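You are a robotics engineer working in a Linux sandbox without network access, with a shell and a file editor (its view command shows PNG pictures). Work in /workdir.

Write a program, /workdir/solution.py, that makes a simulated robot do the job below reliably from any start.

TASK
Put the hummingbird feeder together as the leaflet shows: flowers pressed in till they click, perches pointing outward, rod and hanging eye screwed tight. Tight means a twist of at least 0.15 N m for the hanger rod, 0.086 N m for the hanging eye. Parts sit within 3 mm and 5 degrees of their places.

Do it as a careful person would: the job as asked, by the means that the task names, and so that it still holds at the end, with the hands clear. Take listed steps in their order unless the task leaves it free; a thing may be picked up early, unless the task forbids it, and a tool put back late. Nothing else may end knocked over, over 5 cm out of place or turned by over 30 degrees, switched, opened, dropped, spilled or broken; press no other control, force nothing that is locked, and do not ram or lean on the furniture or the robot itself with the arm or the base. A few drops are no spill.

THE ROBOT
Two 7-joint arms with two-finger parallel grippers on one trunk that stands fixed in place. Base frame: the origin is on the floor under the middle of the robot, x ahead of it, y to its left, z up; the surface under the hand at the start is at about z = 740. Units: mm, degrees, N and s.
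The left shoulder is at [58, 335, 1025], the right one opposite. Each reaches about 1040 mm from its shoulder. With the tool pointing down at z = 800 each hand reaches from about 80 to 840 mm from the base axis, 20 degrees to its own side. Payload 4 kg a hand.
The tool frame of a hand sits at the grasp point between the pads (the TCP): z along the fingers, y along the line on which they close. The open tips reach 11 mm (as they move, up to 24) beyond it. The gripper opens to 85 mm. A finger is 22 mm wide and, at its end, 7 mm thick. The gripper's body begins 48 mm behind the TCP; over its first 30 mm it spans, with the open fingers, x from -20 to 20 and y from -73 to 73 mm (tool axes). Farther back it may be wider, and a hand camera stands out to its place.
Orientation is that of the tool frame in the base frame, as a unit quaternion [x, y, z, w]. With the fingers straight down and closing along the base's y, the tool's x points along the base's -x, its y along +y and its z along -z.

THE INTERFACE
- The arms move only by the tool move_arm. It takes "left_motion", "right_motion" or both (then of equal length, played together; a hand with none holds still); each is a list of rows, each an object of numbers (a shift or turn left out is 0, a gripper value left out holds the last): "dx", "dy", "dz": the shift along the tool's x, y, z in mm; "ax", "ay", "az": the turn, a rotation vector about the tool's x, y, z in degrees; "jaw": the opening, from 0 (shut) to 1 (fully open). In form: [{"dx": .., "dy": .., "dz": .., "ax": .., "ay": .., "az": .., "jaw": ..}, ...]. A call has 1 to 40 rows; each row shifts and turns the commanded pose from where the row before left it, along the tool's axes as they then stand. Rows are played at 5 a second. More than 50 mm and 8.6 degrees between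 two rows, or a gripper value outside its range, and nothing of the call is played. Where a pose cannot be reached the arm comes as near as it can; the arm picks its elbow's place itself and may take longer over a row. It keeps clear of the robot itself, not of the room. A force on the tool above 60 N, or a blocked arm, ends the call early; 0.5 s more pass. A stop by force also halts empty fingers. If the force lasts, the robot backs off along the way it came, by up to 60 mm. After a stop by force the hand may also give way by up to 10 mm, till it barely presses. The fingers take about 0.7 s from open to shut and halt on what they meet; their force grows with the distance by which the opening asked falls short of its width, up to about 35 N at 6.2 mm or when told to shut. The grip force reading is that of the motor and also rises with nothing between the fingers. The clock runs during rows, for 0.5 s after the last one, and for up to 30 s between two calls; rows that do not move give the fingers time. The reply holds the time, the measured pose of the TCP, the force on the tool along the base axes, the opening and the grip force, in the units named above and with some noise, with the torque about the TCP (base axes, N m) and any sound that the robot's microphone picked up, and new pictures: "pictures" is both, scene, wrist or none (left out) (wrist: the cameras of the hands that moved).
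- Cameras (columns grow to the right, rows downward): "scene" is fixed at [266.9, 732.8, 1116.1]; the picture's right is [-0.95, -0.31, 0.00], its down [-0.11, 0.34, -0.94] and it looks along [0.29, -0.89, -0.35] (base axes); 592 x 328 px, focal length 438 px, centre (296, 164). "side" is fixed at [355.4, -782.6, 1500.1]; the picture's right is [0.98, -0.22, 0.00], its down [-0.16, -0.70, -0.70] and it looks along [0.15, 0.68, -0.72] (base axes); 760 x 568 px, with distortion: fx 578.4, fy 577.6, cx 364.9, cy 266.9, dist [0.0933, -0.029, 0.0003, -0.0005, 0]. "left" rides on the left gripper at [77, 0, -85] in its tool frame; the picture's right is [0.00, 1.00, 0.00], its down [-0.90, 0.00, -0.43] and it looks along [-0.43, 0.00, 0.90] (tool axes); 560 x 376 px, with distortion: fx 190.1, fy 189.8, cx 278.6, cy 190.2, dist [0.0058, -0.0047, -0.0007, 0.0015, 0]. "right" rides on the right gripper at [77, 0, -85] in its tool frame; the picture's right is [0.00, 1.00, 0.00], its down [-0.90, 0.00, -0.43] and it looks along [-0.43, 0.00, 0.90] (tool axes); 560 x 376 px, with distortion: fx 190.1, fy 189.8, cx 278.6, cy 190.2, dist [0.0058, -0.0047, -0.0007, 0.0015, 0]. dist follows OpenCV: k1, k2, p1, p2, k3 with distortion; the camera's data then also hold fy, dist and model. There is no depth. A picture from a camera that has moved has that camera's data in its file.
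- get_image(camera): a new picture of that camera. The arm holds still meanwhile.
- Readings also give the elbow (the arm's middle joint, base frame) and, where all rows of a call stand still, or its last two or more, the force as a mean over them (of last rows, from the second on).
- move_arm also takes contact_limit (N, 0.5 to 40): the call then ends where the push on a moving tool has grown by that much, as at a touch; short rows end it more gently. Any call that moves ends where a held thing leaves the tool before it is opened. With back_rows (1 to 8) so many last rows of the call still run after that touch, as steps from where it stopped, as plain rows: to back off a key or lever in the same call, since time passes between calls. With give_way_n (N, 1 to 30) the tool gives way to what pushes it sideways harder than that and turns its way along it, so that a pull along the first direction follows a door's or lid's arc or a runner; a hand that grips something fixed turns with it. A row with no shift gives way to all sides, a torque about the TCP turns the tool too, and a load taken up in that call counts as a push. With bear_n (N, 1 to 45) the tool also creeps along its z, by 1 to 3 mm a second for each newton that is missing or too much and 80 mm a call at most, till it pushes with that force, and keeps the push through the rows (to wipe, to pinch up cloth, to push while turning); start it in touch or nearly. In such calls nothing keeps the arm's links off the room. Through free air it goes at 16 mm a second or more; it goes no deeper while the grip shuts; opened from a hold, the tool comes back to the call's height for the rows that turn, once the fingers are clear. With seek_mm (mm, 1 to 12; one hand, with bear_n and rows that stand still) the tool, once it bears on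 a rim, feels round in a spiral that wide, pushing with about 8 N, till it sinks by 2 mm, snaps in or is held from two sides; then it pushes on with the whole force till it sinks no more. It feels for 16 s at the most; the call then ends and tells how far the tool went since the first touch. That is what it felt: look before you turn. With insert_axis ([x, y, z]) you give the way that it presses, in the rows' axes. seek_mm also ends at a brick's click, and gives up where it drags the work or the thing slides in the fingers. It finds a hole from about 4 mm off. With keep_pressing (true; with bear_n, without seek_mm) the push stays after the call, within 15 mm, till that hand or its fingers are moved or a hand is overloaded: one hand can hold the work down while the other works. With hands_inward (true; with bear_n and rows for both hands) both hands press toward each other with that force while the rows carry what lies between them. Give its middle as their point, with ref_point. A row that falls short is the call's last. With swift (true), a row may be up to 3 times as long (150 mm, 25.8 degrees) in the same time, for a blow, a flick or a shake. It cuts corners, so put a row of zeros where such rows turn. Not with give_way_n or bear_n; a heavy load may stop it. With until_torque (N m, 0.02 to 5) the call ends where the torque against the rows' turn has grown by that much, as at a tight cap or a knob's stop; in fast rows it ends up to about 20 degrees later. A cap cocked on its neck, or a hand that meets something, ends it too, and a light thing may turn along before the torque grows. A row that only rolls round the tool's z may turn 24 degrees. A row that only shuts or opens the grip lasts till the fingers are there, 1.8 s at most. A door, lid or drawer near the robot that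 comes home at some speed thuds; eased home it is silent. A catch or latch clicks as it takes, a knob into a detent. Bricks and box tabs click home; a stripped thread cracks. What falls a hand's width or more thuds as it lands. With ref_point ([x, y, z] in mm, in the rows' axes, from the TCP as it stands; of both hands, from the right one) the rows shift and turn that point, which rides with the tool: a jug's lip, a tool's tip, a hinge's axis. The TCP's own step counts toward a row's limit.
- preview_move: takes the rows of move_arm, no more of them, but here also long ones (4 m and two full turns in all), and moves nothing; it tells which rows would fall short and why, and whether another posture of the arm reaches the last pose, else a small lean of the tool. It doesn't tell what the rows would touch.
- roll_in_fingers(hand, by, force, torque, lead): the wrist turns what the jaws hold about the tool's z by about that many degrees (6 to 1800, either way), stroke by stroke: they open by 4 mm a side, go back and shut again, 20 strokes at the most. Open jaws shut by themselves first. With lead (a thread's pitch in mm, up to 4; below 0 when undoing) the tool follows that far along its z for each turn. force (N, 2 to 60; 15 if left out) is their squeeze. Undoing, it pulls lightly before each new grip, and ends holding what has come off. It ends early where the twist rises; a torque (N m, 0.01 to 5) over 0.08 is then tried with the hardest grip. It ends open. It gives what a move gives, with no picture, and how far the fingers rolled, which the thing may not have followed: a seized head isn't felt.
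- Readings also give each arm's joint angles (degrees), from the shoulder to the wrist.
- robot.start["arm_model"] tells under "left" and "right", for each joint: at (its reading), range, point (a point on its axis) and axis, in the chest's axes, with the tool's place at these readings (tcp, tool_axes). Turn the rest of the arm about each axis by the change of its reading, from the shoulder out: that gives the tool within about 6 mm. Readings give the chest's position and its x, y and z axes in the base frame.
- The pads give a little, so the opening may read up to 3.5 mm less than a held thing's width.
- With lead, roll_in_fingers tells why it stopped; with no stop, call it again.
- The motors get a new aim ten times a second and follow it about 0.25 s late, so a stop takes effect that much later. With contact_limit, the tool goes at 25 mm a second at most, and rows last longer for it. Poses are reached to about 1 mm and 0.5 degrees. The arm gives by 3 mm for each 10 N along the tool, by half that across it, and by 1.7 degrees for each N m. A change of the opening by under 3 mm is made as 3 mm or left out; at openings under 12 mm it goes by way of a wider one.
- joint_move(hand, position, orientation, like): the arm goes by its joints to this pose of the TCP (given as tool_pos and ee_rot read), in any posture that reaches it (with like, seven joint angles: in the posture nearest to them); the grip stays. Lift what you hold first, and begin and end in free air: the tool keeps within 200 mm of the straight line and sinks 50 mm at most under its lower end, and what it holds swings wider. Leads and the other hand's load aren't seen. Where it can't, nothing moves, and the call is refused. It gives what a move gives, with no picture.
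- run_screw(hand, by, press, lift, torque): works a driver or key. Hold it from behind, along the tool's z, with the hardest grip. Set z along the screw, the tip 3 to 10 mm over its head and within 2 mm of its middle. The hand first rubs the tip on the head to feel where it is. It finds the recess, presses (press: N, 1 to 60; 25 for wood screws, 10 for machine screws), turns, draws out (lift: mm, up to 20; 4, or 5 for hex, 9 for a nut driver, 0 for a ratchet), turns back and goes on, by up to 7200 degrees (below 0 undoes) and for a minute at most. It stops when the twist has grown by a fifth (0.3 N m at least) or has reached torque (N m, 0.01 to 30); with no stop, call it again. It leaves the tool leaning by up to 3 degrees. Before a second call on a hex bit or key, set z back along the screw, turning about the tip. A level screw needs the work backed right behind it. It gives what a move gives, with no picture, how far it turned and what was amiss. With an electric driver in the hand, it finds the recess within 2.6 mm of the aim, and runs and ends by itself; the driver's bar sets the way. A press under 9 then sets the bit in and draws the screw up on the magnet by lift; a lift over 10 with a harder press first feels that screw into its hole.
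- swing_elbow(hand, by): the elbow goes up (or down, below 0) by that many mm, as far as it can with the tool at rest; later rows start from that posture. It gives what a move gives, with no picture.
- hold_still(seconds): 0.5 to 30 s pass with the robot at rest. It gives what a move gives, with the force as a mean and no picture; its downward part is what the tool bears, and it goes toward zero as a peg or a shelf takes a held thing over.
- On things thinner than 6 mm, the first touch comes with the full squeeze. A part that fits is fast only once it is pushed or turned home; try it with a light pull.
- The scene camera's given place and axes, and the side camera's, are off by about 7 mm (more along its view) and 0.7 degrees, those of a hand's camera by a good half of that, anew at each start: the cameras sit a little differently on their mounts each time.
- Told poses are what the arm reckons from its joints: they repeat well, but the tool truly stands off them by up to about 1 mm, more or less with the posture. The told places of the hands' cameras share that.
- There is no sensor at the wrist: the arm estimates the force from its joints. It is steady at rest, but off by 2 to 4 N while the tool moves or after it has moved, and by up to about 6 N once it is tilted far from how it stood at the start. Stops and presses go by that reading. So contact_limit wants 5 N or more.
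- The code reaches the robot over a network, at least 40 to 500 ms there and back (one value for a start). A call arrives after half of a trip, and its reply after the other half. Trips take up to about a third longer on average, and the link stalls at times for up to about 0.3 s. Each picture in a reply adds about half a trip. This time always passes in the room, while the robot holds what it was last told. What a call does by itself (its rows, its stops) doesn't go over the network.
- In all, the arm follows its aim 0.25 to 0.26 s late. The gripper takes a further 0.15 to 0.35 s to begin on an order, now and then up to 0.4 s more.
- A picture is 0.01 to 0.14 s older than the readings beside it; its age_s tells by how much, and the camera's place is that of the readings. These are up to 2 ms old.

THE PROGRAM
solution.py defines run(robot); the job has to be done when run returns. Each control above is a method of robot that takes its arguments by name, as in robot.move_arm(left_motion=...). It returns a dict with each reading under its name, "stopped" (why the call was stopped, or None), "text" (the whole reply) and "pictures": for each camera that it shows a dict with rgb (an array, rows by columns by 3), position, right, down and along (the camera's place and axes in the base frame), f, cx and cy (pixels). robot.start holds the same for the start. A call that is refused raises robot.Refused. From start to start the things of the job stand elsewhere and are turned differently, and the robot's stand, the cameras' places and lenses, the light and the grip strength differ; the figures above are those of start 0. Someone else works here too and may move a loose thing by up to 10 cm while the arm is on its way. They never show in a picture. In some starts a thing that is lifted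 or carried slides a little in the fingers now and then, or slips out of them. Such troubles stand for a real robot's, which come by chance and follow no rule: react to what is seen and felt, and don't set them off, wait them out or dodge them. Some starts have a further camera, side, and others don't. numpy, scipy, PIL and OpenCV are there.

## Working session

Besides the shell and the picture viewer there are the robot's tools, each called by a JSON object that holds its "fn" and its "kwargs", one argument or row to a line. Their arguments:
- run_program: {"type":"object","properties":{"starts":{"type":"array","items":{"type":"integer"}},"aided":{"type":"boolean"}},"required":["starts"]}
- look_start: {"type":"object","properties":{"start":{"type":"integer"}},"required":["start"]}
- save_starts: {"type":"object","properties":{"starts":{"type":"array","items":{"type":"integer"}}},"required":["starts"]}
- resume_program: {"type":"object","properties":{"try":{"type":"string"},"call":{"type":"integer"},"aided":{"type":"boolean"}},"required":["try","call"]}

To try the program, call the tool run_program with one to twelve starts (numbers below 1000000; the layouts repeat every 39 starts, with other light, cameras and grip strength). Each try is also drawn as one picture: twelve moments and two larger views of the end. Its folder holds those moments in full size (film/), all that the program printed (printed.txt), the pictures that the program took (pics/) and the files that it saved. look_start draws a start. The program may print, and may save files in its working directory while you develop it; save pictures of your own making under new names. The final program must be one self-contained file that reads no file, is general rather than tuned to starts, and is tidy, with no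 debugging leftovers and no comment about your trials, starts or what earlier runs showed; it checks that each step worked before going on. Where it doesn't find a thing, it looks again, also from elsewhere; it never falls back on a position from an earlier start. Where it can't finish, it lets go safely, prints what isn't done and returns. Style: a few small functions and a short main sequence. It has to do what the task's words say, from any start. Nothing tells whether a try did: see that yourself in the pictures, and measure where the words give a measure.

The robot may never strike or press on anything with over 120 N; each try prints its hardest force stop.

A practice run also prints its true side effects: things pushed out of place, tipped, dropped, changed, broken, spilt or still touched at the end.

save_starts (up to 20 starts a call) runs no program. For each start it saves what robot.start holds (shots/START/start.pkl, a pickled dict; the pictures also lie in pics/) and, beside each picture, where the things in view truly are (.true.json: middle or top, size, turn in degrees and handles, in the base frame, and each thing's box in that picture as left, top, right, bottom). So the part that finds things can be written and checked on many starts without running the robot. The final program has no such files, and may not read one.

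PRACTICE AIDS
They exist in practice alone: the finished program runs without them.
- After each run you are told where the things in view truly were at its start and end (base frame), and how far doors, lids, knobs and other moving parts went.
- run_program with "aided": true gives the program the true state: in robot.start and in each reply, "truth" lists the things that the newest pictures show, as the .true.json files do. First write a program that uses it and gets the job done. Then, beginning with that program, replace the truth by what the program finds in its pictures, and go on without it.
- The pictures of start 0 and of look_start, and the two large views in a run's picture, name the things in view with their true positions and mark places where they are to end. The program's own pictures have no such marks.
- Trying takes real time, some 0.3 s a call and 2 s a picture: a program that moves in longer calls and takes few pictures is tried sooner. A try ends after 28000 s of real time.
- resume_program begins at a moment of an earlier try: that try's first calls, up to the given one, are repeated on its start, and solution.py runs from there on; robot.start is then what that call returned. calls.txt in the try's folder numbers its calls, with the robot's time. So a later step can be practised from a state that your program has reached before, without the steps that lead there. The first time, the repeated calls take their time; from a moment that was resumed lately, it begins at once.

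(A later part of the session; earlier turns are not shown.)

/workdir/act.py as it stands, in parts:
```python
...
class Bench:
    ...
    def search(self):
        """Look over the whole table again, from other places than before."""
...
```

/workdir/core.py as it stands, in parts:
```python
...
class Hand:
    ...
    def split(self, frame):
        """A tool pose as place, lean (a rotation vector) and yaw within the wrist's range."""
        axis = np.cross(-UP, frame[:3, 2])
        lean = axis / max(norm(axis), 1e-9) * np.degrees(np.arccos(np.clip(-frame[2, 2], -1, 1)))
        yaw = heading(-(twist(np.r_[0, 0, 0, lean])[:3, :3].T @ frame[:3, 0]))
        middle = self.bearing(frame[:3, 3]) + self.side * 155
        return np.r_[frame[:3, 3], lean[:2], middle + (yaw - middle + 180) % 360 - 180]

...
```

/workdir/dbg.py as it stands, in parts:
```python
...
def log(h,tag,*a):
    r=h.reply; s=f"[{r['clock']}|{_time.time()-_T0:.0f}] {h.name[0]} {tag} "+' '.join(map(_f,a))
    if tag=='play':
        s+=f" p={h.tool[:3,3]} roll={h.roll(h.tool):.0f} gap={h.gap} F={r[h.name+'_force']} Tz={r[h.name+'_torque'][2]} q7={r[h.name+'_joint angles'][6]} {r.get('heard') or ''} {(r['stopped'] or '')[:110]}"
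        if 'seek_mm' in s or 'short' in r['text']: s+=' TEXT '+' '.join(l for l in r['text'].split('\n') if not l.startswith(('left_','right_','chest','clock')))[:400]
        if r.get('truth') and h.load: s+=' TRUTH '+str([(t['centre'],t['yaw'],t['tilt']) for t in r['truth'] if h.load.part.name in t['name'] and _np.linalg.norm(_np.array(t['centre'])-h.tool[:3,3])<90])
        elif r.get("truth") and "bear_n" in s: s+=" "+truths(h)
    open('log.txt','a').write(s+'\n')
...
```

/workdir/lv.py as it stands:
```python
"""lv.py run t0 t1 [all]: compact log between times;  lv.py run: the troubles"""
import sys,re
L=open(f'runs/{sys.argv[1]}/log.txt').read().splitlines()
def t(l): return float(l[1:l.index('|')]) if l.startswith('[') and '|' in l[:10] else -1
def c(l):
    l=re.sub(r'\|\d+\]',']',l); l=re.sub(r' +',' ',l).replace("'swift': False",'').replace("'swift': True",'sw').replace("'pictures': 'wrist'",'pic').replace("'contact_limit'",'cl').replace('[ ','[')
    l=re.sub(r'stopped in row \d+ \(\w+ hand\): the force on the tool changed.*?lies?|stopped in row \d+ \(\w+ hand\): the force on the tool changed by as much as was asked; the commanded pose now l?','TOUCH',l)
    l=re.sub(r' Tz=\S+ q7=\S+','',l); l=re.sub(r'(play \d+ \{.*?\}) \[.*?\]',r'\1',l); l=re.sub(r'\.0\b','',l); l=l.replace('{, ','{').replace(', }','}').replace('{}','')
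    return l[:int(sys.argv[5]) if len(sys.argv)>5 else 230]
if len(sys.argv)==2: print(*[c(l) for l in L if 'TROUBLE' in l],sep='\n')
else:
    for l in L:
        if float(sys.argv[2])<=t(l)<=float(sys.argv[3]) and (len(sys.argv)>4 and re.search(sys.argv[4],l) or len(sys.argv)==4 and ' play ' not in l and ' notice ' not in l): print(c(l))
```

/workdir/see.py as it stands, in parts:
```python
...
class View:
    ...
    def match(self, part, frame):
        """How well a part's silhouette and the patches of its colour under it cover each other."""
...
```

```bash
cd /workdir && cat > lv2.py <<'E'
"""lv2.py run t0 t1 [width]: moves and events, compact"""
import sys,re
w=int(sys.argv[4]) if len(sys.argv)>4 else 210
for l in open(f'runs/{sys.argv[1]}/log.txt'):
    m=re.match(r'\[([\d.]+)\|\d+\] (\w) (\w+) (.*)',l)
    if not m or not float(sys.argv[2])<=float(m[1])<=float(sys.argv[3]) or m[3]=='joints': continue
    s=m[4]
    if m[3]=='play':
        n=re.search(r"p=\[(.*?)\] roll=(\S+) gap=(\S+) F=\[(.*?)\] Tz=\S+ q7=\S+(.*)",s)
        s=('cl ' if 'contact_limit' in s else '')+('bear ' if 'bear_n' in s else '')+('pic ' if 'pictures' in s else '')+f"{n[1]} r{n[2]} g{n[3]} F{n[4].split()[-1]} "+re.sub(r'stopped in row \d+ \(\w+ hand\): the force on the tool changed.*?(TRU|$)',r'TOUCH \1',n[5])
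    elif m[3]=='notice': s=m[3]+' '+s.split('] [leaflet')[0]; s='notice '+'; '.join(s[8:].split('; ')[-4:])
    else: s=m[3]+' '+s
    s=re.sub(r'\.0\b|(?<=\d)\.(?=[ \]])','',re.sub(' +',' ',s)).replace('[ ','[').replace(' ]',']').replace(', ',',')
    print(m[1],m[2],s[:w])
E
python lv.py 023_start10 | head -5 | cut -c1-80; python lv2.py 023_start10 205 330
```

```text
[150.4] r TROUBLE a part slipped out of the fingers
[194.2] r TROUBLE the fingers missed the flower
[213] r TROUBLE the fingers missed the flower
[342.3] r TROUBLE a flower did not click
[342.3] r TROUBLE a flower did not click
205.8 r pic 690.9 -134.4 822.9 r189 g38 F-0.9 
205.8 r notice perch[773.2 88.1 740] y146 t0 s0.93; washer[560.5 79.2 740] y-6 t0 s0.80; eye[657.5 119.2 751.7] y63 t90 s0.79; flower[731 -128.7 740] y3 t0 s0.81
205.8 r plan cost 2.8 right flower[731 -128.7 740] y3 t0 s0.81 w25.4 hc0 lean 0 roll 184 -> [474 22 782] t0 seat
210.0 r  730.8 -128.6 789.1 r184 g38 F-1 
211.6 r cl 730.8 -129.1 774.1 r184 g38 F-0.8 
213.0 r  731.8 -127.4 778.9 r184 g11.8 F3.3 
213.0 r TROUBLE the fingers missed the flower
214.6 r  731.8 -127.4 779.1 r184 g24.3 F-1.3 
216.9 r pic 708.1 -172.3 936.7 r132 g85.1 F-1.1 
219.8 r pic 692.8 -97.3 939.8 r238 g85.1 F-1.2 
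219.8 r find feeder cover[434 -1 769] y30 t0 s0.95 cover[433.2 -1.4 769] y30 t0 s1.00
219.8 r notice perch[773.2 88.1 740] y146 t0 s0.93; washer[560.5 79.2 740] y-6 t0 s0.80; eye[657.5 119.2 751.7] y63 t90 s0.79; flower[734.7 -142.5 742.4] y-175 t50 s0.90
219.8 r plan cost 8.2 right flower[277 -222 742.4] y25 t50 s0.76 w25.4 hc1 lean 40 roll 229 -> [475 22 782] t0 seat
223.8 r pic 357.6 -228.1 848.6 r234 g37.6 F0.7 
225.3 r pic 287 -243.2 829.5 r229 g37.6 F-0.2 
225.3 r notice washer[560.5 79.2 740] y-6 t0 s0.80; eye[657.5 119.2 751.7] y63 t90 s0.79; flower[734.7 -142.5 742.4] y-175 t50 s0.90; eye[286 -239.1 755] y-155 t108 s0.72
225.3 r plan cost 9.3 left flower[734.7 -142.5 742.4] y-175 t50 s0.90 w25.4 hc1 lean 50 roll 113 -> [475 22 782] t0 seat
229.1 r  380.5 -480.3 989.1 r229 g37.6 F-1.7 
232.3 l pic 656.5 -41.6 781.1 r108 g38 F1.9 
233.9 l pic 727.8 -55.1 780.6 r108 g38 F1 
233.9 l notice washer[560.5 79.2 740] y-6 t0 s0.80; eye[657.5 119.2 751.7] y63 t90 s0.79; eye[286 -239.1 755] y-155 t108 s0.72; flower[733.9 -141.1 742.4] y180 t50 s0.86
233.9 l plan cost 7 left flower[733.9 -141.1 742.4] y180 t50 s0.86 w25.4 hc1 lean 50 roll 107 -> [475 22 782] t0 seat
237.0 l  734.2 -112.6 793.1 r107 g38 F-0.5 
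239.1 l cl 733.6 -113.1 766.1 r108 g38 F0.5 
240.3 l  733.5 -113 766.1 r107 g25.8 F0.5 
243.6 l pic 475.3 23.2 845.9 r97 g25.8 F-0.1 TRUTH [([410,39,792],-99,0),([476,21,817],49,8)]
243.6 l refit [0.75 0.7 0 0 0 0.1] 1.00 [434.29 -0.04] 30.09 TRUE cover [434,-1,783] y30 t0 perch [] 
245.0 l 474.9 23.6 830.9 r97 g25.8 F0.9 TRUTH [([410,39,792],-99,0),([475,22,802],49,8)]
246.3 l cl 474.8 23.3 823.7 r97 g25.5 F2.3 TOUCH TRUTH [([412,40,792],-100,0),([475,22,795],49,7)]
246.3 l inserted flower 5.02 [0 0 0]
247.5 l 474.8 23.4 823.5 r97 g37.6 F2.7 
249.5 l 475.5 24 831.6 r97 g37.6 F1.1 
250.9 l 475.5 24 831.6 r97 g0 F1.1 
252.9 l bear 476.1 23.5 825.6 r97 g0 F25.9 snap TRUE cover [434,-2,784] y30 t0 perch [] 
254.1 l 474.2 23.6 832.2 r97 g0 F0.6 
254.1 l pressed -0.58 snap
254.1 l plan None
256.7 l pic 589.7 120.4 919.4 r30 g85.1 F-0.6 
259.1 l pic 590.3 120.2 919.9 r125 g85.1 F1.5 
261.4 l pic 589.9 120 919.5 r220 g85.1 F-0.3 
264.2 l pic 589.9 119.9 920.3 r315 g85.1 F0.5 
267.0 l pic 720.1 400.2 929.6 r200 g85.1 F1.8 
269.5 l pic 379.9 480.2 989.5 r120 g85.1 F1.3 
270.4 l 380.2 480.2 989.4 r120 g85.1 F1.3 
274.8 r pic 590.7 -120.2 918.8 r30 g85.1 F-0.4 
277.1 r pic 590.8 -120.7 919.7 r125 g85.1 F-0.7 
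279.8 r pic 590.6 -119.8 919.3 r220 g85.1 F-0.8 
282.6 r pic 590.6 -120 919.2 r315 g85.1 F-0.3 
285.3 r pic 720 -400.8 929.5 r200 g85.1 F-1.8 
287.8 r pic 379.7 -480.1 989.5 r120 g85.1 F-0.7 
287.8 r find feeder cover[434.1 -0.4 768.5] y30 t0 s0.77 cover[434.3 -0 769] y30 t0 s1.00
287.8 r notice washer[562 79.4 740] y3 t0 s0.89; rod[826 317.7 740] y6 t0 s0.85; flower[277.2 -221.5 742.4] y28 t50 s0.61; eye[658.5 119.5 751.7] y63 t90 s0.76
287.8 r plan cost 7.7 right flower[277.2 -221.5 742.4] y28 t50 s0.61 w25.4 hc1 lean 40 roll 227 -> [458 -41 782] t0 seat
299.7 r pic 234.7 -290.3 848.4 r216 g37.2 F0.2 
301.2 r pic 289.1 -243 829.6 r227 g37.2 F1 
301.2 r notice washer[562 79.4 740] y3 t0 s0.89; rod[826 317.7 740] y6 t0 s0.85; eye[658.5 119.5 751.7] y63 t90 s0.76; flower[282.3 -219.9 742.4] y2 t50 s0.70
301.2 r plan cost 10.3 right flower[282.3 -219.9 742.4] y2 t50 s0.70 w25.4 hc2.3 lean 60 roll 60 -> [458 -41 782] t0 seat
306.5 r  283.1 -247.7 793.4 r60 g37.2 F-0.9 
308.6 r cl 282.6 -247.7 766.2 r60 g37.2 F-0.5 
309.8 r  282.6 -247.8 766.3 r60 g27 F-0.7 
317.0 r pic 458.5 -41 846.7 r273 g25.8 F-1.4 TRUTH [([393,-25,792],168,0),([460,-38,823],-111,32),([475,22,792],45,0)]
317.0 r refit [-0.81 -1.2 0 0 0 0.06] 1.00 [433.98 -1.89] 29.99 TRUE cover [434,-2,783] y30 t0 perch [] 
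318.4 r 457.9 -41.9 831 r273 g25.8 F-1.2 TRUTH [([393,-25,792],168,0),([459,-39,807],-111,32),([475,22,792],45,0)]
319.6 r cl 457.4 -42.4 825.4 r273 g25.8 F-1.4 TOUCH TRUTH [([394,-25,792],168,0),([459,-39,802],-110,33),([475,22,792],45,0)]
319.6 r inserted flower 6.77 [0 0 0]
321.2 r 460.7 -42.3 830.5 r272 g25.8 F-2 TRUTH [([394,-25,792],168,0),([462,-39,807],-111,33),([475,22,792],45,0)]
322.4 r cl 460.5 -42.3 825.5 r272 g25.8 F0 TOUCH TRUTH [([394,-25,792],168,0),([462,-39,802],-111,33),([475,22,792],45,0)]
322.4 r inserted flower 6.87 [2.2 0 0]
324.0 r 459.2 -40.6 830.3 r272 g25.8 F-1.7 TRUTH [([394,-25,792],168,0),([460,-37,807],-111,33),([475,22,792],45,0)]
325.2 r cl 459.5 -40.6 824.7 r272 g25.8 F-1.5 TOUCH TRUTH [([394,-25,792],168,0),([461,-37,802],-110,34),([475,22,792],45,0)]
325.2 r inserted flower 6.07 [1.1 1.91 0]
326.8 r 456.3 -40.1 830.9 r273 g25.8 F-1.3 TRUTH [([394,-25,792],168,0),([458,-37,808],-111,34),([475,22,792],45,0)]
328.0 r cl 456.7 -40.1 824.9 r273 g25.1 F-1.4 TOUCH TRUTH [([394,-25,792],168,0),([458,-36,803],-109,40),([475,22,792],45,0)]
328.0 r inserted flower 6.27 [-1.1 1.91 0]
329.6 r 455.4 -42.2 830.4 r272 g25.1 F-1.9 TRUTH [([394,-25,792],168,0),([457,-39,809],-109,40),([475,22,792],45,0)]
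```

```bash
cd /workdir; ls; wc -l see.py act.py; cat see.py
```

```text
P.json
P2.json
P3.json
__pycache__
act.py
build.py
core.py
d17.py
dbg.py
dev.py
dry.py
ex1.py
ex2.py
ex3.py
ex4.py
ex5.py
ex6.py
ex7.py
ex8.py
ex9.py
exlib.py
lib0.py
lv.py
lv2.py
m1.py
m2.py
m3.py
mont.py
pics
pv.py
rf.py
rf1.py
rf2.py
rf3.py
runs
see.py
shots
sl.py
solution.py
start0
sv.py
t1.py
t10.py
t11.py
t12.py
t13.py
t14.py
t15.py
t2.py
t3.py
t4.py
t5.py
t6.py
t7.py
t8.py
t9.py
tab.py
v
x1.py
x2.py
x3.py
x3f.py
xlib.py
  571 see.py
  810 act.py
 1381 total
"""Puts the hummingbird feeder together: cover, flowers, perches, washer, rod, moat and eye.

The parts are found by fitting models to their outlines in the pictures of the hand cameras.
Grasps and paths are planned over a height map of all that stands on the table.
Poses are 4 x 4 matrices in the base frame; a part's origin is the middle of its foot.
"""
from collections import namedtuple
from contextlib import suppress
from copy import copy
from functools import lru_cache
from itertools import product

import cv2
import numpy as np
from scipy.optimize import least_squares
from scipy.spatial import KDTree
from scipy.spatial.transform import Rotation

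TABLE = 740.0
UP = np.array([0.0, 0.0, 1.0])
norm, inverse = np.linalg.norm, np.linalg.inv


class Trouble(Exception):
    """A step did not work."""


# ---------------------------------------------------------------- geometry

def rot(axis, degrees):
    """Rotation matrix about 'x', 'y', 'z' or a unit vector."""
    if isinstance(axis, str):
        axis = np.eye(3)['xyz'.index(axis)]
    return cv2.Rodrigues(np.radians(degrees) * np.asarray(axis, float))[0]


def pose(place=(0, 0, 0), axes=np.eye(3)):
    frame = np.eye(4)
    frame[:3, :3], frame[:3, 3] = axes, place
    return frame


def apply(frame, points):
    return np.asarray(points, float) @ frame[:3, :3].T + frame[:3, 3]


def shifted(frame, shift):
    return pose(frame[:3, 3] + shift, frame[:3, :3])


def raised(frame, height):
    return shifted(frame, UP * height)


def twist(six):
    """The pose for a shift (mm) and a rotation vector (degrees)."""
    return pose(six[:3], cv2.Rodrigues(np.radians(np.asarray(six[3:], float)))[0])


def untwist(frame):
    return np.r_[frame[:3, 3], Rotation.from_matrix(frame[:3, :3]).as_rotvec(degrees=True)]


def heading(vector):
    return np.degrees(np.arctan2(vector[..., 1], vector[..., 0]))


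def angle(a, b):
    return np.degrees(np.arccos(np.clip(a @ b, -1, 1)))


def upright(frame):
    return frame[2, 2] > 0.99


def apart(a, b):
    """The level distance between two poses."""
    return norm(a[:2, 3] - b[:2, 3])


def lathe(*profile, at=(0, 0), sides=32):
    """Points of a convex body of revolution, given as (radius, height) pairs."""
    a = np.arange(sides) * 2 * np.pi / sides
    return np.concatenate([np.c_[at[0] + r * np.cos(a), at[1] + r * np.sin(a), np.full(sides, z)]
                           for r, z in profile])


def box(xs, ys, zs):
    return np.array(list(product(xs, ys, zs)), float)


def fourfold(*pieces):
    return [piece @ rot('z', 90 * k).T for k in range(4) for piece in pieces]


def torus(radius, thick, height, sides=16):
    """An upright ring in the x-z plane, as convex pieces."""
    section = lathe((thick, 0), at=(radius, 0), sides=8)
    cuts = [section @ rot('y', 360 * k / sides).T + [0, 0, height] for k in range(sides + 1)]
    return [np.r_[a, b] for a, b in zip(cuts, cuts[1:])]


# ---------------------------------------------------------------- the parts

SPINS = np.array([pose(axes=rot('z', yaw)) for yaw in range(0, 360, 10)])
ASLANT = range(-175, 180, 10)

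# A way to take a part: across `width` at `height` on its axis, the tips one of `depths` beyond that point.
# `yaws` turn the closing line about the part's axis, `leans` turn the tool about the closing line.
Grip = namedtuple('Grip', 'height width depths yaws leans', defaults=((90, 270), range(-180, 180, 10)))


class Part:
    """A shape of convex pieces that looks the same `fold` times in a turn about its axis.
    `rests` are the ways it can lie, as (tilt, spin); the first is half way between up and down.
    `play` is how much wider than a grip the fingers open to pass it."""

    def __init__(self, name, colour, pieces, grips=(), rests=(), fold=36, hue=None, play=12):
        self.name, self.colour, self.pieces, self.grips = name, colour, pieces, grips
        self.hue, self.play = hue, play
        self.points = np.concatenate(pieces)
        self.radius = norm(self.points[:, :2], axis=1).max()
        self.middle = np.array([0, 0, self.points[:, 2].max() / 2])
        self.rests = [np.eye(3)] + [rot('x', tilt) @ rot('z', spin) for tilt, spin in rests]
        self.yaws = range(0, 360 // fold, 10)
        self.spins = SPINS[::36 // fold]

    def lying(self, axes, place, floor=TABLE):
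        """The pose on a floor with these axes, the middle over a place."""
        return pose((*(place[:2] - (axes @ self.middle)[:2]), floor - (self.points @ axes[2]).min()), axes)


BOWL = Part('bowl', 'white', [lathe((50, 0), (66, 11), (69.5, 24), (69.6, 37), sides=64),
                              lathe((3.7, 37), (3.7, 64), (2.7, 76), sides=12)],
            [Grip(52, 7.4, [11], leans=(0, -10, 10, -20, 20))])
COVER = Part('cover', 'red', [lathe((75.3, 0.5), (75.3, 10.8), sides=72), lathe((16, 11), (16, 29))]
             + fourfold(box((60, 97.9), (-9.5, 9.5), (6.1, 10.8)), box((83.2, 89.8), (-3.3, 3.3), (11, 26)),
                        lathe((9, 11), (9, 22), at=(47, 0), sides=12)),
             [Grip(21, 32, (8, 5), [45], (0, -10, 10, -20, 20))], fold=4)
FLOWER = Part('flower', 'gold', [lathe((2.8, 0), (3.8, 3), (3.8, 12), sides=12),
                                 lathe((12.3, 11), (12.7, 19), (12, 19.8))],
              [Grip(15.5, 25.4, (5, 3, 0))], [(90, 0), (50, 0), (180, 0)], hue=48)
PERCH = Part('perch', 'green', [box((-8, 8), (-8, 8), (0, 16)), box((8, 37), (-2.75, 2.75), (0.5, 5)),
                                lathe((1.3, -20.8), (2.65, -18.6), (2.65, 18.6), (1.3, 20.8), sides=10)
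                                @ rot('x', 90).T + [37.5, 0, 2.65]],
             [Grip(9, 16, (6, 3, 0, -3), (0, 180)), Grip(11, 16, (4, 1, -2), leans=ASLANT)],
             [(60, -90), (160, -90), (90, 16), (-90, -16), (90, 90)], fold=1)
WASHER = Part('washer', 'black', [lathe((12.4, 0), (12.9, 0.5), (12.9, 7.5), (12.4, 8))],
              [Grip(4, 25.8, (2, 0))], [(90, 0)])
ROD = Part('rod', 'gold', [lathe((11.4, 0), (12.4, 1), (12.4, 14.2), (11.4, 15.2)),
                           lathe((3.7, 15), (3.7, 87), sides=12), lathe((8.7, 87), (8.7, 90)),
                           lathe((2.7, 90), (2.7, 128.5), sides=12)],
           [Grip(109, 5.4, (16, 8), leans=range(-40, 41, 10)), Grip(45, 7.4, (7, 4))], [(93, 0)], hue=41, play=26)
MOAT = Part('moat', 'red', [lathe((24.2, 0), (26.9, 2.8), (26.9, 25.5), (26.2, 26.2), sides=48),
                            lathe((7, 26), (7, 30), sides=12)], [Grip(18, 53.8, [8])], [(90, 0), (169, 0)])
EYE = Part('eye', 'gold', [lathe((10.7, 0), (11.7, 1), (11.7, 12.6), (11.2, 13.2)),
                           lathe((8, 13), (5, 16), sides=12)] + torus(11.9, 2.1, 27.4),
           [Grip(27.4, 4.2, [10.4], [0], [0]), Grip(27.4, 28, (8, 4), leans=ASLANT), Grip(7, 23.4, (7, 4), leans=ASLANT)],
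           [(90, 0), (90, 45), (90, -45), (90, 90), (108, 0)], fold=2, hue=41)
RACK = Part('rack', 'wood', [box((-115, 115), (-20, 20), (0, 6))]
            + [lathe((8.7, 6), (8.7, 20), at=(x, 0), sides=12) for x in (-90, -30, 30, 90)], fold=2)
LEAFLET = Part('leaflet', 'white', [np.r_[box([k * 13.5], (-210, 210), [k * 26.5]),
                                          box([k * 13.5 + 13.5], (-210, 210), [k * 26.5 + 26.5])]
                                    for k in range(10)])
PADS = Part('pads', 'black', [box((-11, 9), (42.5 * side, 46 * side), (-2, 10)) for side in (1, -1)])
LOOSE = (COVER, BOWL, MOAT, PERCH, WASHER, ROD, EYE, FLOWER)

# Per colour: hue range, least saturation, and the mix of R, G and B that falls across its outline.
Colour = namedtuple('Colour', 'hues saturation mix')
COLOURS = {
    'red': Colour((-40, 12), 0.2, (1, -1, 0)),
    'wood': Colour((12, 31), 0.25, (1, 0, -1)),
    'gold': Colour((32, 66), 0.30, (0, 1, -1)),
    'green': Colour((75, 195), 0.10, (-1, 0, 0)),
    'white': Colour((195, 290), 0.07, (-0.7, 0, 1)),
    'black': Colour((-60, 300), 0.0, (-1, 0, 0)),
}


def tip_reach(gap):
    """How far the finger tips stand beyond the TCP at an opening."""
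    return np.sqrt(57.15 ** 2 - (gap / 2 - 5.5) ** 2) - 32.5


def gripper_pieces(gap):
    """The gripper as convex pieces in the tool frame."""
    tip, y = tip_reach(gap), gap / 2
    finger = [np.r_[box((-11, 11), (y, y + 7.5), (tip - 38, tip)), box((-8, 8), (y + 13,), (tip - 38, tip - 25))],
              box((-14, 14), (y + 1, y + 28), (tip - 55, tip - 38)),
              np.r_[box((-20, 20), (y, y + 14), (tip - 50, tip - 40)), box((-20, 20), (5, 20), (-90, -75))],
              np.r_[box((-14, 14), (y + 18, y + 31), (tip - 55, tip - 42)),
                    box((-14, 14), (y / 1.6 + 28, y / 1.6 + 47), (-95, -80))]]
    return finger + [piece * [1, -1, 1] for piece in finger] + [
        box((-20, 20), (-40, 40), (-70, -48)), lathe((40, -68), (40, -75), sides=16)]


# ---------------------------------------------------------------- pictures

CAMERA = pose((77, 0, -85), rot('y', -25.4) @ rot('z', 90))


def on_table(places):
    return (abs(places[..., 0] - 590) < 400) & (abs(places[..., 1] + 60) < 690)


class View:
    """An undistorted picture of a hand camera, in which the table is neutral grey."""

    def __init__(self, picture, mount, gap):
        self.focal = np.array([picture['f'], picture.get('fy', picture['f'])])
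        self.centre = np.array([picture['cx'], picture['cy']])
        lens = np.array([[self.focal[0], 0, self.centre[0]], [0, self.focal[1], self.centre[1]], [0, 0, 1]])
        self.shape = picture['rgb'].shape[:2]
        maps = cv2.initUndistortRectifyMap(lens, np.array(picture.get('dist', [0.0] * 5), float), None, lens,
                                           self.shape[::-1], cv2.CV_32FC1)
        rgb = cv2.remap(np.float32(picture['rgb']), *maps, cv2.INTER_CUBIC, borderMode=cv2.BORDER_REPLICATE)
        axes = Rotation.from_matrix(np.array([picture[k] for k in ('right', 'down', 'along')]).T).as_matrix()
        self.told = pose(picture['position'], axes)
        self.mount_at(mount)
        self.free = np.zeros(self.shape, bool)
        self.free[2:-2, 2:-2] = True
        self.free = self.without(gripper_pieces(gap), self.told @ inverse(CAMERA)).free
        self.rgb = cv2.GaussianBlur(rgb / self.table_colour(np.maximum(cv2.blur(rgb, (5, 5)), 1)), (0, 0), 0.6)
        self.cache = {}

    def mount_at(self, mount):
        self.frame = self.told @ mount
        self.back = inverse(self.frame)

    def table_colour(self, rgb):
        """The table's colour at each pixel; its tint drifts smoothly with shade and glare."""
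        pixels = np.indices(self.shape)[::-1].transpose(1, 2, 0)
        u, v = np.float32((pixels - self.centre) / self.shape[::-1] * 2).transpose(2, 0, 1)
        terms = np.dstack([u ** 0, u, v, u * u, u * v, v * v])
        plain = self.free & (rgb.min(2) > 0.55 * rgb.max(2)) & (rgb.max(2) > 35) & (rgb[..., 2] < 0.97 * rgb[..., 0])
        plain = (plain & on_table(self.cast(pixels, TABLE)))[::6, ::6]
        plain |= plain.sum() < 60
        seen, basis = rgb[::6, ::6][plain], terms[::6, ::6][plain]
        tint = np.log(seen / seen[:, 1:2])
        drift = np.vstack([np.median(tint, 0), np.zeros((5, 3))])
        for _ in range(4):
            weighted = basis.T / (1 + (norm(tint - basis @ drift, axis=1) / 0.04) ** 4)
            drift = np.linalg.solve(weighted @ basis + np.diag([1e-3, 4, 4, 8, 8, 8]), weighted @ tint)
        return np.float32(np.median(seen[:, 1]) * np.exp(terms @ drift))

    def project(self, points):
        local = apply(self.back, points)
        return local[..., :2] / np.maximum(local[..., 2:], 8.0) * self.focal + self.centre

    def cast(self, pixels, height):
        """Where the rays through pixels meet the level plane at a height."""
        flat = (np.asarray(pixels, float) - self.centre) / self.focal
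        ray = np.concatenate([flat, np.ones_like(flat[..., :1])], -1) @ self.frame[:3, :3].T
        return self.frame[:3, 3] + ray * (height - self.frame[2, 3]) / np.minimum(ray[..., 2:], -0.02)

    def range(self, frame):
        return norm(frame[:3, 3] - self.frame[:3, 3])

    def paint(self, pieces, frame, fine=1, corner=(0, 0), shape=None):
        """A body's silhouette, in the whole picture or in a window of it."""
        mask = np.zeros(np.multiply(self.shape if shape is None else shape, fine), np.uint8)
        pixels = (self.project(apply(frame, np.concatenate(pieces))) - corner + 0.5) * fine - 0.5
        pixels = np.int32(np.round(np.clip(pixels, -2e3 * fine, 2e3 * fine) * 8))
        for piece in np.split(pixels, np.cumsum([len(piece) for piece in pieces])[:-1]):
            cv2.fillConvexPoly(mask, cv2.convexHull(piece), 1, shift=3)
        return mask

    def without(self, pieces, frame):
        """The view with what a body hides left out."""
        view = copy(self)
        view.free = self.free & (cv2.dilate(self.paint(pieces, frame), np.ones((5, 5), np.uint8)) == 0)
        return view

    def past(self, things, place):
        """The view with those pieces of things left out that may hide a place."""
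        eye, pieces = self.frame[:3, 3], [apply(thing.frame, piece) for thing in things for piece in thing.part.pieces]
        front = [piece for piece in pieces
                 if piece[:, 2].max() > place[2] and norm(piece - eye, axis=1).min() < norm(place - eye)]
        return self.without(front, pose()) if front else self

    def sample(self, layer, points):
        """A layer's values where points appear, and zero where they are out of sight."""
        u, v = np.moveaxis(np.int32(np.clip(self.project(points).round(), 0, np.subtract(self.shape[::-1], 1))), -1, 0)
        return layer[v, u] * self.free[v, u]

    def shows(self, part, frame):
        """The share of a part that is in sight."""
        return self.sample(self.free, apply(frame, part.points)).mean()

    def mask(self, colour):
        if colour not in self.cache:
            hue, saturation, value = cv2.split(cv2.cvtColor(np.maximum(self.rgb, 1e-3), cv2.COLOR_RGB2HSV))
            (low, high), least, _ = COLOURS[colour]
            mask = ((hue - low) % 360 <= high - low) & (saturation >= least)
            if colour in ('green', 'black'):
                shade = value / cv2.blur(cv2.morphologyEx(value, cv2.MORPH_CLOSE, np.ones((71, 71))), (9, 9))
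                green = (self.rgb[..., 1] > 1.15 * self.rgb[..., 0]) & (self.rgb[..., 1] > self.rgb[..., 2])
                mask &= shade < 0.85 if colour == 'green' else (shade < 0.5) & (saturation < 0.35) & ~green
            if colour == 'gold':  # shaded brass is as brown as wood, but comes in thin strips
                wide = cv2.dilate(cv2.morphologyEx(self.mask('wood'), cv2.MORPH_OPEN, np.ones((6, 6))), np.ones((9, 9)))
                mask |= self.mask('wood') > wide
            self.cache[colour] = np.uint8(mask & (value > (0.4 if colour == 'white' else 0.04)))
        return self.cache[colour]

    def layers(self, colour):
        """The colour's contrast channel and its softened mask."""
        if (colour, 'layers') not in self.cache:
            self.cache[colour, 'layers'] = (self.rgb @ np.float32(COLOURS[colour].mix),
                                            cv2.GaussianBlur(np.float32(self.mask(colour)), (0, 0), 1.0))
        return self.cache[colour, 'layers']

    def patches(self, colour):
        """A label for each patch of a colour."""
        mask = self.mask(colour) & self.free
        return cv2.connectedComponents(cv2.morphologyEx(mask, cv2.MORPH_CLOSE, np.ones((3, 3))))[1] * mask

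    def match(self, part, frame):
        """How well a part's silhouette and the patches of its colour under it cover each other."""
        labels, body = self.patches(part.colour), (self.paint(part.pieces, frame) > 0) & self.free
        both = body & (labels > 0)
        if not both.any():
            return 0.0
        share = both.sum() / (body | np.isin(labels, np.unique(labels[both]))).sum()
        red, green, blue = self.rgb[both].mean(0)
        return share * (1 - min(0.3, 0.03 * abs(60 * (green - blue) / (red - blue) - part.hue)) if part.hue else 1)


def outline(view, pieces, frame):
    """Points of a body's visible outline (in its own frame), their pixels and outward normals."""
    points, normals = [], []
    for piece in pieces:
        pixels = view.project(apply(frame, piece))
        hull = cv2.convexHull(np.float32(pixels), returnPoints=False)[:, 0]
        sides = pixels[np.roll(hull, -1)] - pixels[hull]
        length = norm(sides, axis=1) + 1e-9
        along = np.arange(0.75, min(length.sum(), 3000), 1.5)
        k = np.searchsorted(np.cumsum(length), along)
        share = (1 - (np.cumsum(length)[k] - along) / length[k])[:, None]
        points.append(piece[hull[k]] * (1 - share) + piece[np.roll(hull, -1)[k]] * share)
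        normals.append(sides[k][:, ::-1] * [1, -1] / length[k, None])
    points, normals = np.concatenate(points), np.concatenate(normals)
    pixels = view.project(apply(frame, points))
    keep = view.sample(view.free, apply(frame, points))
    if keep.any():
        corner = np.floor(pixels[keep].min(0)) - 4
        body = view.paint(pieces, frame, 3, corner, np.int32(pixels[keep].max(0) - corner + 5)[::-1])
        for out in (0.9, 2.2):
            probe = np.int32((pixels[keep] + out * normals[keep] - corner + 0.5) * 3)
            keep[keep] = body[probe[:, 1], probe[:, 0]] == 0
    return points[keep], pixels[keep], normals[keep]


def find_edges(view, colour, pixels, normals, span):
    """How far along the normals the colour's edge lies, and whether there is one."""
    contrast, inside = view.layers(colour)
    steps = np.arange(-span - 2, span + 2.01, 0.5)
    where = np.float32(pixels[:, None] + steps[:, None] * normals[:, None])
    profile = cv2.remap(contrast, where, None, cv2.INTER_CUBIC, borderMode=cv2.BORDER_REPLICATE)
    member = cv2.remap(inside, where, None, cv2.INTER_LINEAR)
    fall = profile[:, 2:-4] - profile[:, 4:-2]
    rank = fall[:, 1:] * np.clip(member[:, 1:-6] - 0.6 * member[:, 7:], 0, 1) / (1 + (steps[4:-3] / span) ** 2)
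    k, rows = rank[:, :-1].argmax(1) + 2, np.arange(len(pixels))
    fall = np.pad(fall, ((0, 0), (1, 1)), 'edge')
    k = np.clip(k + np.argmax([fall[rows, k + d] for d in (-1, 0, 1)], 0) - 1, 1, fall.shape[1] - 2)
    before, peak, after = (fall[rows, k + d] for d in (-1, 0, 1))
    nudge = np.clip(0.5 * (before - after) / np.minimum(before - 2 * peak + after, -1e-6), -1, 1)
    return steps[k + 2] + 0.5 * nudge, rank.max(1) > 0.008


def fit(sightings, place, spread, spans=(6, 4, 2.5, 1.5, 1.5)):
    """Move models onto their outlines. `sightings` are (view, part) pairs, and `place(x, k)` gives
    the pose in sighting k for the parameters x, which are expected within `spread` of zero.
    Returns x and, for each sighting, the share of the outline that lies on an edge."""
    spread = np.asarray(spread, float)
    x, loose, support = np.zeros(len(spread)), spread > 0, np.zeros(len(sightings))
    for span in spans:
        slopes, misses = [np.zeros((0, loose.sum()))], [np.zeros(0)]
        for k, (view, part) in enumerate(sightings):
            points, pixels, normals = outline(view, part.pieces, place(x, k))
            if len(points) < 6:
                continue
            miss, seen = find_edges(view, part.colour, pixels, normals, span)
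            support[k] = np.mean(seen & (abs(miss) < 1.3))
            slope = [((view.project(apply(place(x + 0.01 * unit, k), points)) - pixels) * normals).sum(1) / 0.01
                     for unit in np.eye(len(x))[loose]]
            slopes.append(np.transpose(slope)[seen])
            misses.append(miss[seen])
        slope, miss, step = np.concatenate(slopes), np.concatenate(misses), np.zeros(loose.sum())
        stiffness = spread[loose] ** -2
        for _ in range(4):
            weighted = slope.T / (1 + ((miss - slope @ step) / (0.45 * span)) ** 2)
            step = np.linalg.solve(weighted @ slope + np.diag(stiffness), weighted @ miss - stiffness * x[loose])
        x[loose] += step
    return x, support


SLIDING, PROPPED = (9, 9, 0, 0, 0, 12), (9, 9, 6, 12, 12, 12)


def refine(views, part, frame, spread=SLIDING, axes=np.eye(3), **options):
    """Fit one part's pose; `spread` is its freedom along and about `axes` (mm, degrees)."""
    pivot = pose(apply(frame, part.middle), axes)
    rest = inverse(pivot) @ frame
    x, support = fit([(view, part) for view in views], lambda x, k: pivot @ twist(x) @ rest, spread, **options)
    return pivot @ twist(x) @ rest, support.mean()


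# ---------------------------------------------------------------- finding things

class Thing:
    """A part somewhere, and how well the pictures bear that out."""

    def __init__(self, part, frame, score=1.0):
        self.part, self.frame, self.score = part, frame, score
        self.middle = apply(frame, part.middle)

    def clashes(self, other):
        return norm((self.middle - other.middle)[:2]) < (20 if self.part.colour == other.part.colour else 12)


def best(things):
    return max(things, key=lambda thing: thing.score)


def guesses(view, part, patch, floor):
    """Poses of a part on a floor that match a patch of pixels: the best for each way of lying."""
    corner = np.maximum(patch.min(0) - 25, 0)
    shape = (np.minimum(patch.max(0) + 25, view.shape[::-1]) - corner)[::-1]
    free = view.free[corner[1]:, corner[0]:][:shape[0], :shape[1]]
    centre, found = patch.mean(0), []
    for rest in part.rests:
        matches = []
        for yaw in part.yaws if abs(rest[2, 2]) > 0.99 else range(0, 360, 20):
            frame = part.lying(rot('z', yaw) @ rest, view.cast(centre, floor + 12), floor)
            for _ in range(3):
                body = view.paint(part.pieces, frame, 1, corner, shape) & free
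                area = body.sum()
                if not 0.3 < area / len(patch) < 3:
                    break
                both = body[tuple((patch - corner).T[::-1])].sum()
                matches.append(Thing(part, frame, both / (area + len(patch) - both)))
                drawn = np.argwhere(body).mean(0)[::-1] + corner
                frame = shifted(frame, view.cast(centre, floor + 12) - view.cast(drawn, floor + 12))
            if not matches:
                break
        found += [best(matches)] if matches else []
    return [thing for thing in found if thing.score > 0.4 and view.shows(part, thing.frame) > 0.6]


def confirm(views, guess, spread=SLIDING):
    """Fit a guess to the nearest views that show it, and rate the result."""
    part, frame = guess.part, guess.frame
    views = sorted((view for view in views if view.shows(part, frame) > 0.6), key=lambda view: view.range(frame))[:3]
    if not views:
        return Thing(part, frame, 0)
    frame, support = refine(views, part, frame, spread)
    score = np.median([view.match(part, frame) for view in views]) * (0.5 + 0.5 * support) + 0.04 * upright(frame)
    if spread is PROPPED:
        sunk = max(TABLE - apply(frame, part.points)[:, 2].min(), 0)
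        frame, score = raised(frame, sunk), score - 0.07 - 0.03 * sunk - (len(views) < 2)
    return Thing(part, frame, score)


def detect(view, views, parts, known):
    """The things that explain the coloured patches of a view, borne out by `views`."""
    things = []
    decks = [(apply(thing.frame, thing.part.pieces[0])[:, 2].max(), view.paint(thing.part.pieces[:1], thing.frame))
             for thing in known if thing.part in (COVER, RACK)]
    for colour in dict.fromkeys(part.colour for part in parts):
        labels = view.patches(colour)
        areas = np.bincount(labels.ravel())
        for thing in known:
            if thing.part.colour in (colour, 'white'):
                labels[cv2.dilate(view.paint(thing.part.pieces, thing.frame), np.ones((7, 7))) > 0] = 0
        for label in np.flatnonzero(np.bincount(labels.ravel(), minlength=len(areas))[1:] > 20 + 0.1 * areas[1:]) + 1:
            patch = np.argwhere(labels == label)[:, ::-1]
            if not on_table(view.cast(patch.mean(0), TABLE + 30)):
                continue
            floors = [TABLE] + [floor for floor, deck in decks if deck[labels == label].mean() > 0.5]
            rivals = [guess for part in parts if part.colour == colour
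                      for floor in floors for guess in guesses(view, part, patch, floor)]
            rivals = [confirm(views, guess) for guess in sorted(rivals, key=lambda guess: -guess.score)[:6]]
            if rivals and len(views) > 1 and best(rivals).score < 0.8:
                rivals += [confirm(views, rival, PROPPED) for rival in sorted(rivals, key=lambda rival: -rival.score)[:3]]
            things += [best(rivals)] if rivals else []
    return things


def gather(views, parts, known, expected=()):
    """The things that the views show besides the known ones; of rival readings the best is kept."""
    things = []

    def enter(thing):
        rivals = [other for other in things + known if thing.clashes(other)]
        if thing.score > 0.45 and on_table(thing.middle) and all(
                thing.score > other.score and other not in known for other in rivals):
            things[:] = [other for other in things if other not in rivals] + [thing]

    for colour in dict.fromkeys(part.colour for part in parts):
        clear = views
        for thing in known:
            if thing.part.colour == colour:  # its patches would run together with those of a neighbour
                clear = [view.without(thing.part.pieces, thing.frame) for view in clear]
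        for thing in expected:
            if thing.part.colour == colour:
                enter(confirm([view.past(known, thing.middle) for view in clear], thing))
        for view in views:
            sure = [thing for thing in things if thing.score > 0.85]
            for thing in detect(view, clear, [part for part in parts if part.colour == colour], known + sure):
                enter(thing)
    return things


def find_leaflet(views):
    """The leaflet's pose: the one that covers most paper and least else."""
    probes = box((-1.5, -0.5, 0.5, 1.5, 3, 5), np.linspace(-272.5, 272.5, 23), [0])
    probes = probes @ [[13.5, 0, 26.5], [0, 1, 0], [0, 0, 0]]
    inside = (probes[:, 0] > 0) & (abs(probes[:, 1]) < 210)
    probes[:, 2] = np.maximum(probes[:, 2], 0)
    frames = [pose((x, y, TABLE), rot('z', yaw))
              for x, y, yaw in product(range(650, 1000, 15), range(-300, 301, 25), range(-20, 21, 5))]
    points = np.array([apply(frame, probes) for frame in frames])
    paper = sum(view.sample(np.int32(view.mask('white') | view.mask('red')), points) for view in views)
    other = sum(np.int32(view.sample(view.free, points)) for view in views) - paper
    votes = np.where(inside, paper - 2 * other, -paper).sum(1)
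    return refine(views, LEAFLET, frames[np.argmax(votes)], (20, 20, 0, 0, 0, 4), spans=(16, 12, 8, 5, 3))[0]


def find_edge(views):
    """The x at which the table begins."""
    xs = np.arange(150, 450, 10)
    points = box(xs, range(-400, 401, 20), [TABLE]).reshape(len(xs), -1, 3)
    beyond = sum(view.sample(np.int32(view.mask('wood') | view.mask('black') | view.mask('white')) - 0.5, points)
                 for view in views).sum(1)
    return xs[beyond >= 0].max(initial=150) + 10


def pads_seen(view):
    """The pixel at which a view shows the middle between the open pads."""
    view, tool = copy(view), view.told @ inverse(CAMERA)
    view.free = np.pad(np.ones(np.subtract(view.shape, 2), bool), 1)
    return view.project(refine([view], PADS, tool, (5, 5, 5, 0, 0, 0), tool[:3, :3], spans=(5, 3, 2, 1.5))[0][:3, 3])


def calibrate(views, known):
    """Find how a camera sits on its mount: its views have to agree on where things stand,
    and to show the fingers where they are."""
    seen = [(view, thing) for view in views for thing in detect(view, [view], LOOSE, known)
            if upright(thing.frame) and thing.score > 0.6 and view.shows(thing.part, thing.frame) > 0.8]
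    column = None
    for tolerance in (30, 8):
        middles = np.array([thing.middle for _, thing in seen])
        pixels = [view.project(middle) for (view, _), middle in zip(seen, middles)]
        weight = np.array([(250 / view.range(thing.frame)) ** 2 * thing.score for view, thing in seen])
        same = np.array([[a.part is b.part and apart(a.frame, b.frame) < tolerance for _, b in seen] for _, a in seen])
        average = same * weight ** 2 / (same @ weight ** 2)[:, None]

        def misfit(six):
            for view in views:
                view.mount_at(twist(six))
            places = np.array([view.cast(pixel, z) for (view, _), pixel, z in zip(seen, pixels, middles[:, 2])])
            middle = views[0].project((views[0].told @ inverse(CAMERA))[:3, 3])[0]
            return np.r_[((places - average @ places)[:, :2] * weight[:, None]).ravel(),
                         six / [30, 30, 50, 2, 2, 2], [middle - (column or middle)] * 20]

        six = least_squares(misfit, np.zeros(6), loss='soft_l1', f_scale=0.4).x
        misfit(six)
        column = np.median([pads_seen(view)[0] for view in views])
        seen = [(view, confirm([view], Thing(thing.part, shifted(thing.frame, view.cast(pixel, middle[2]) - middle))))
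                for (view, thing), pixel, middle in zip(seen, pixels, middles)]
    return twist(six)
```

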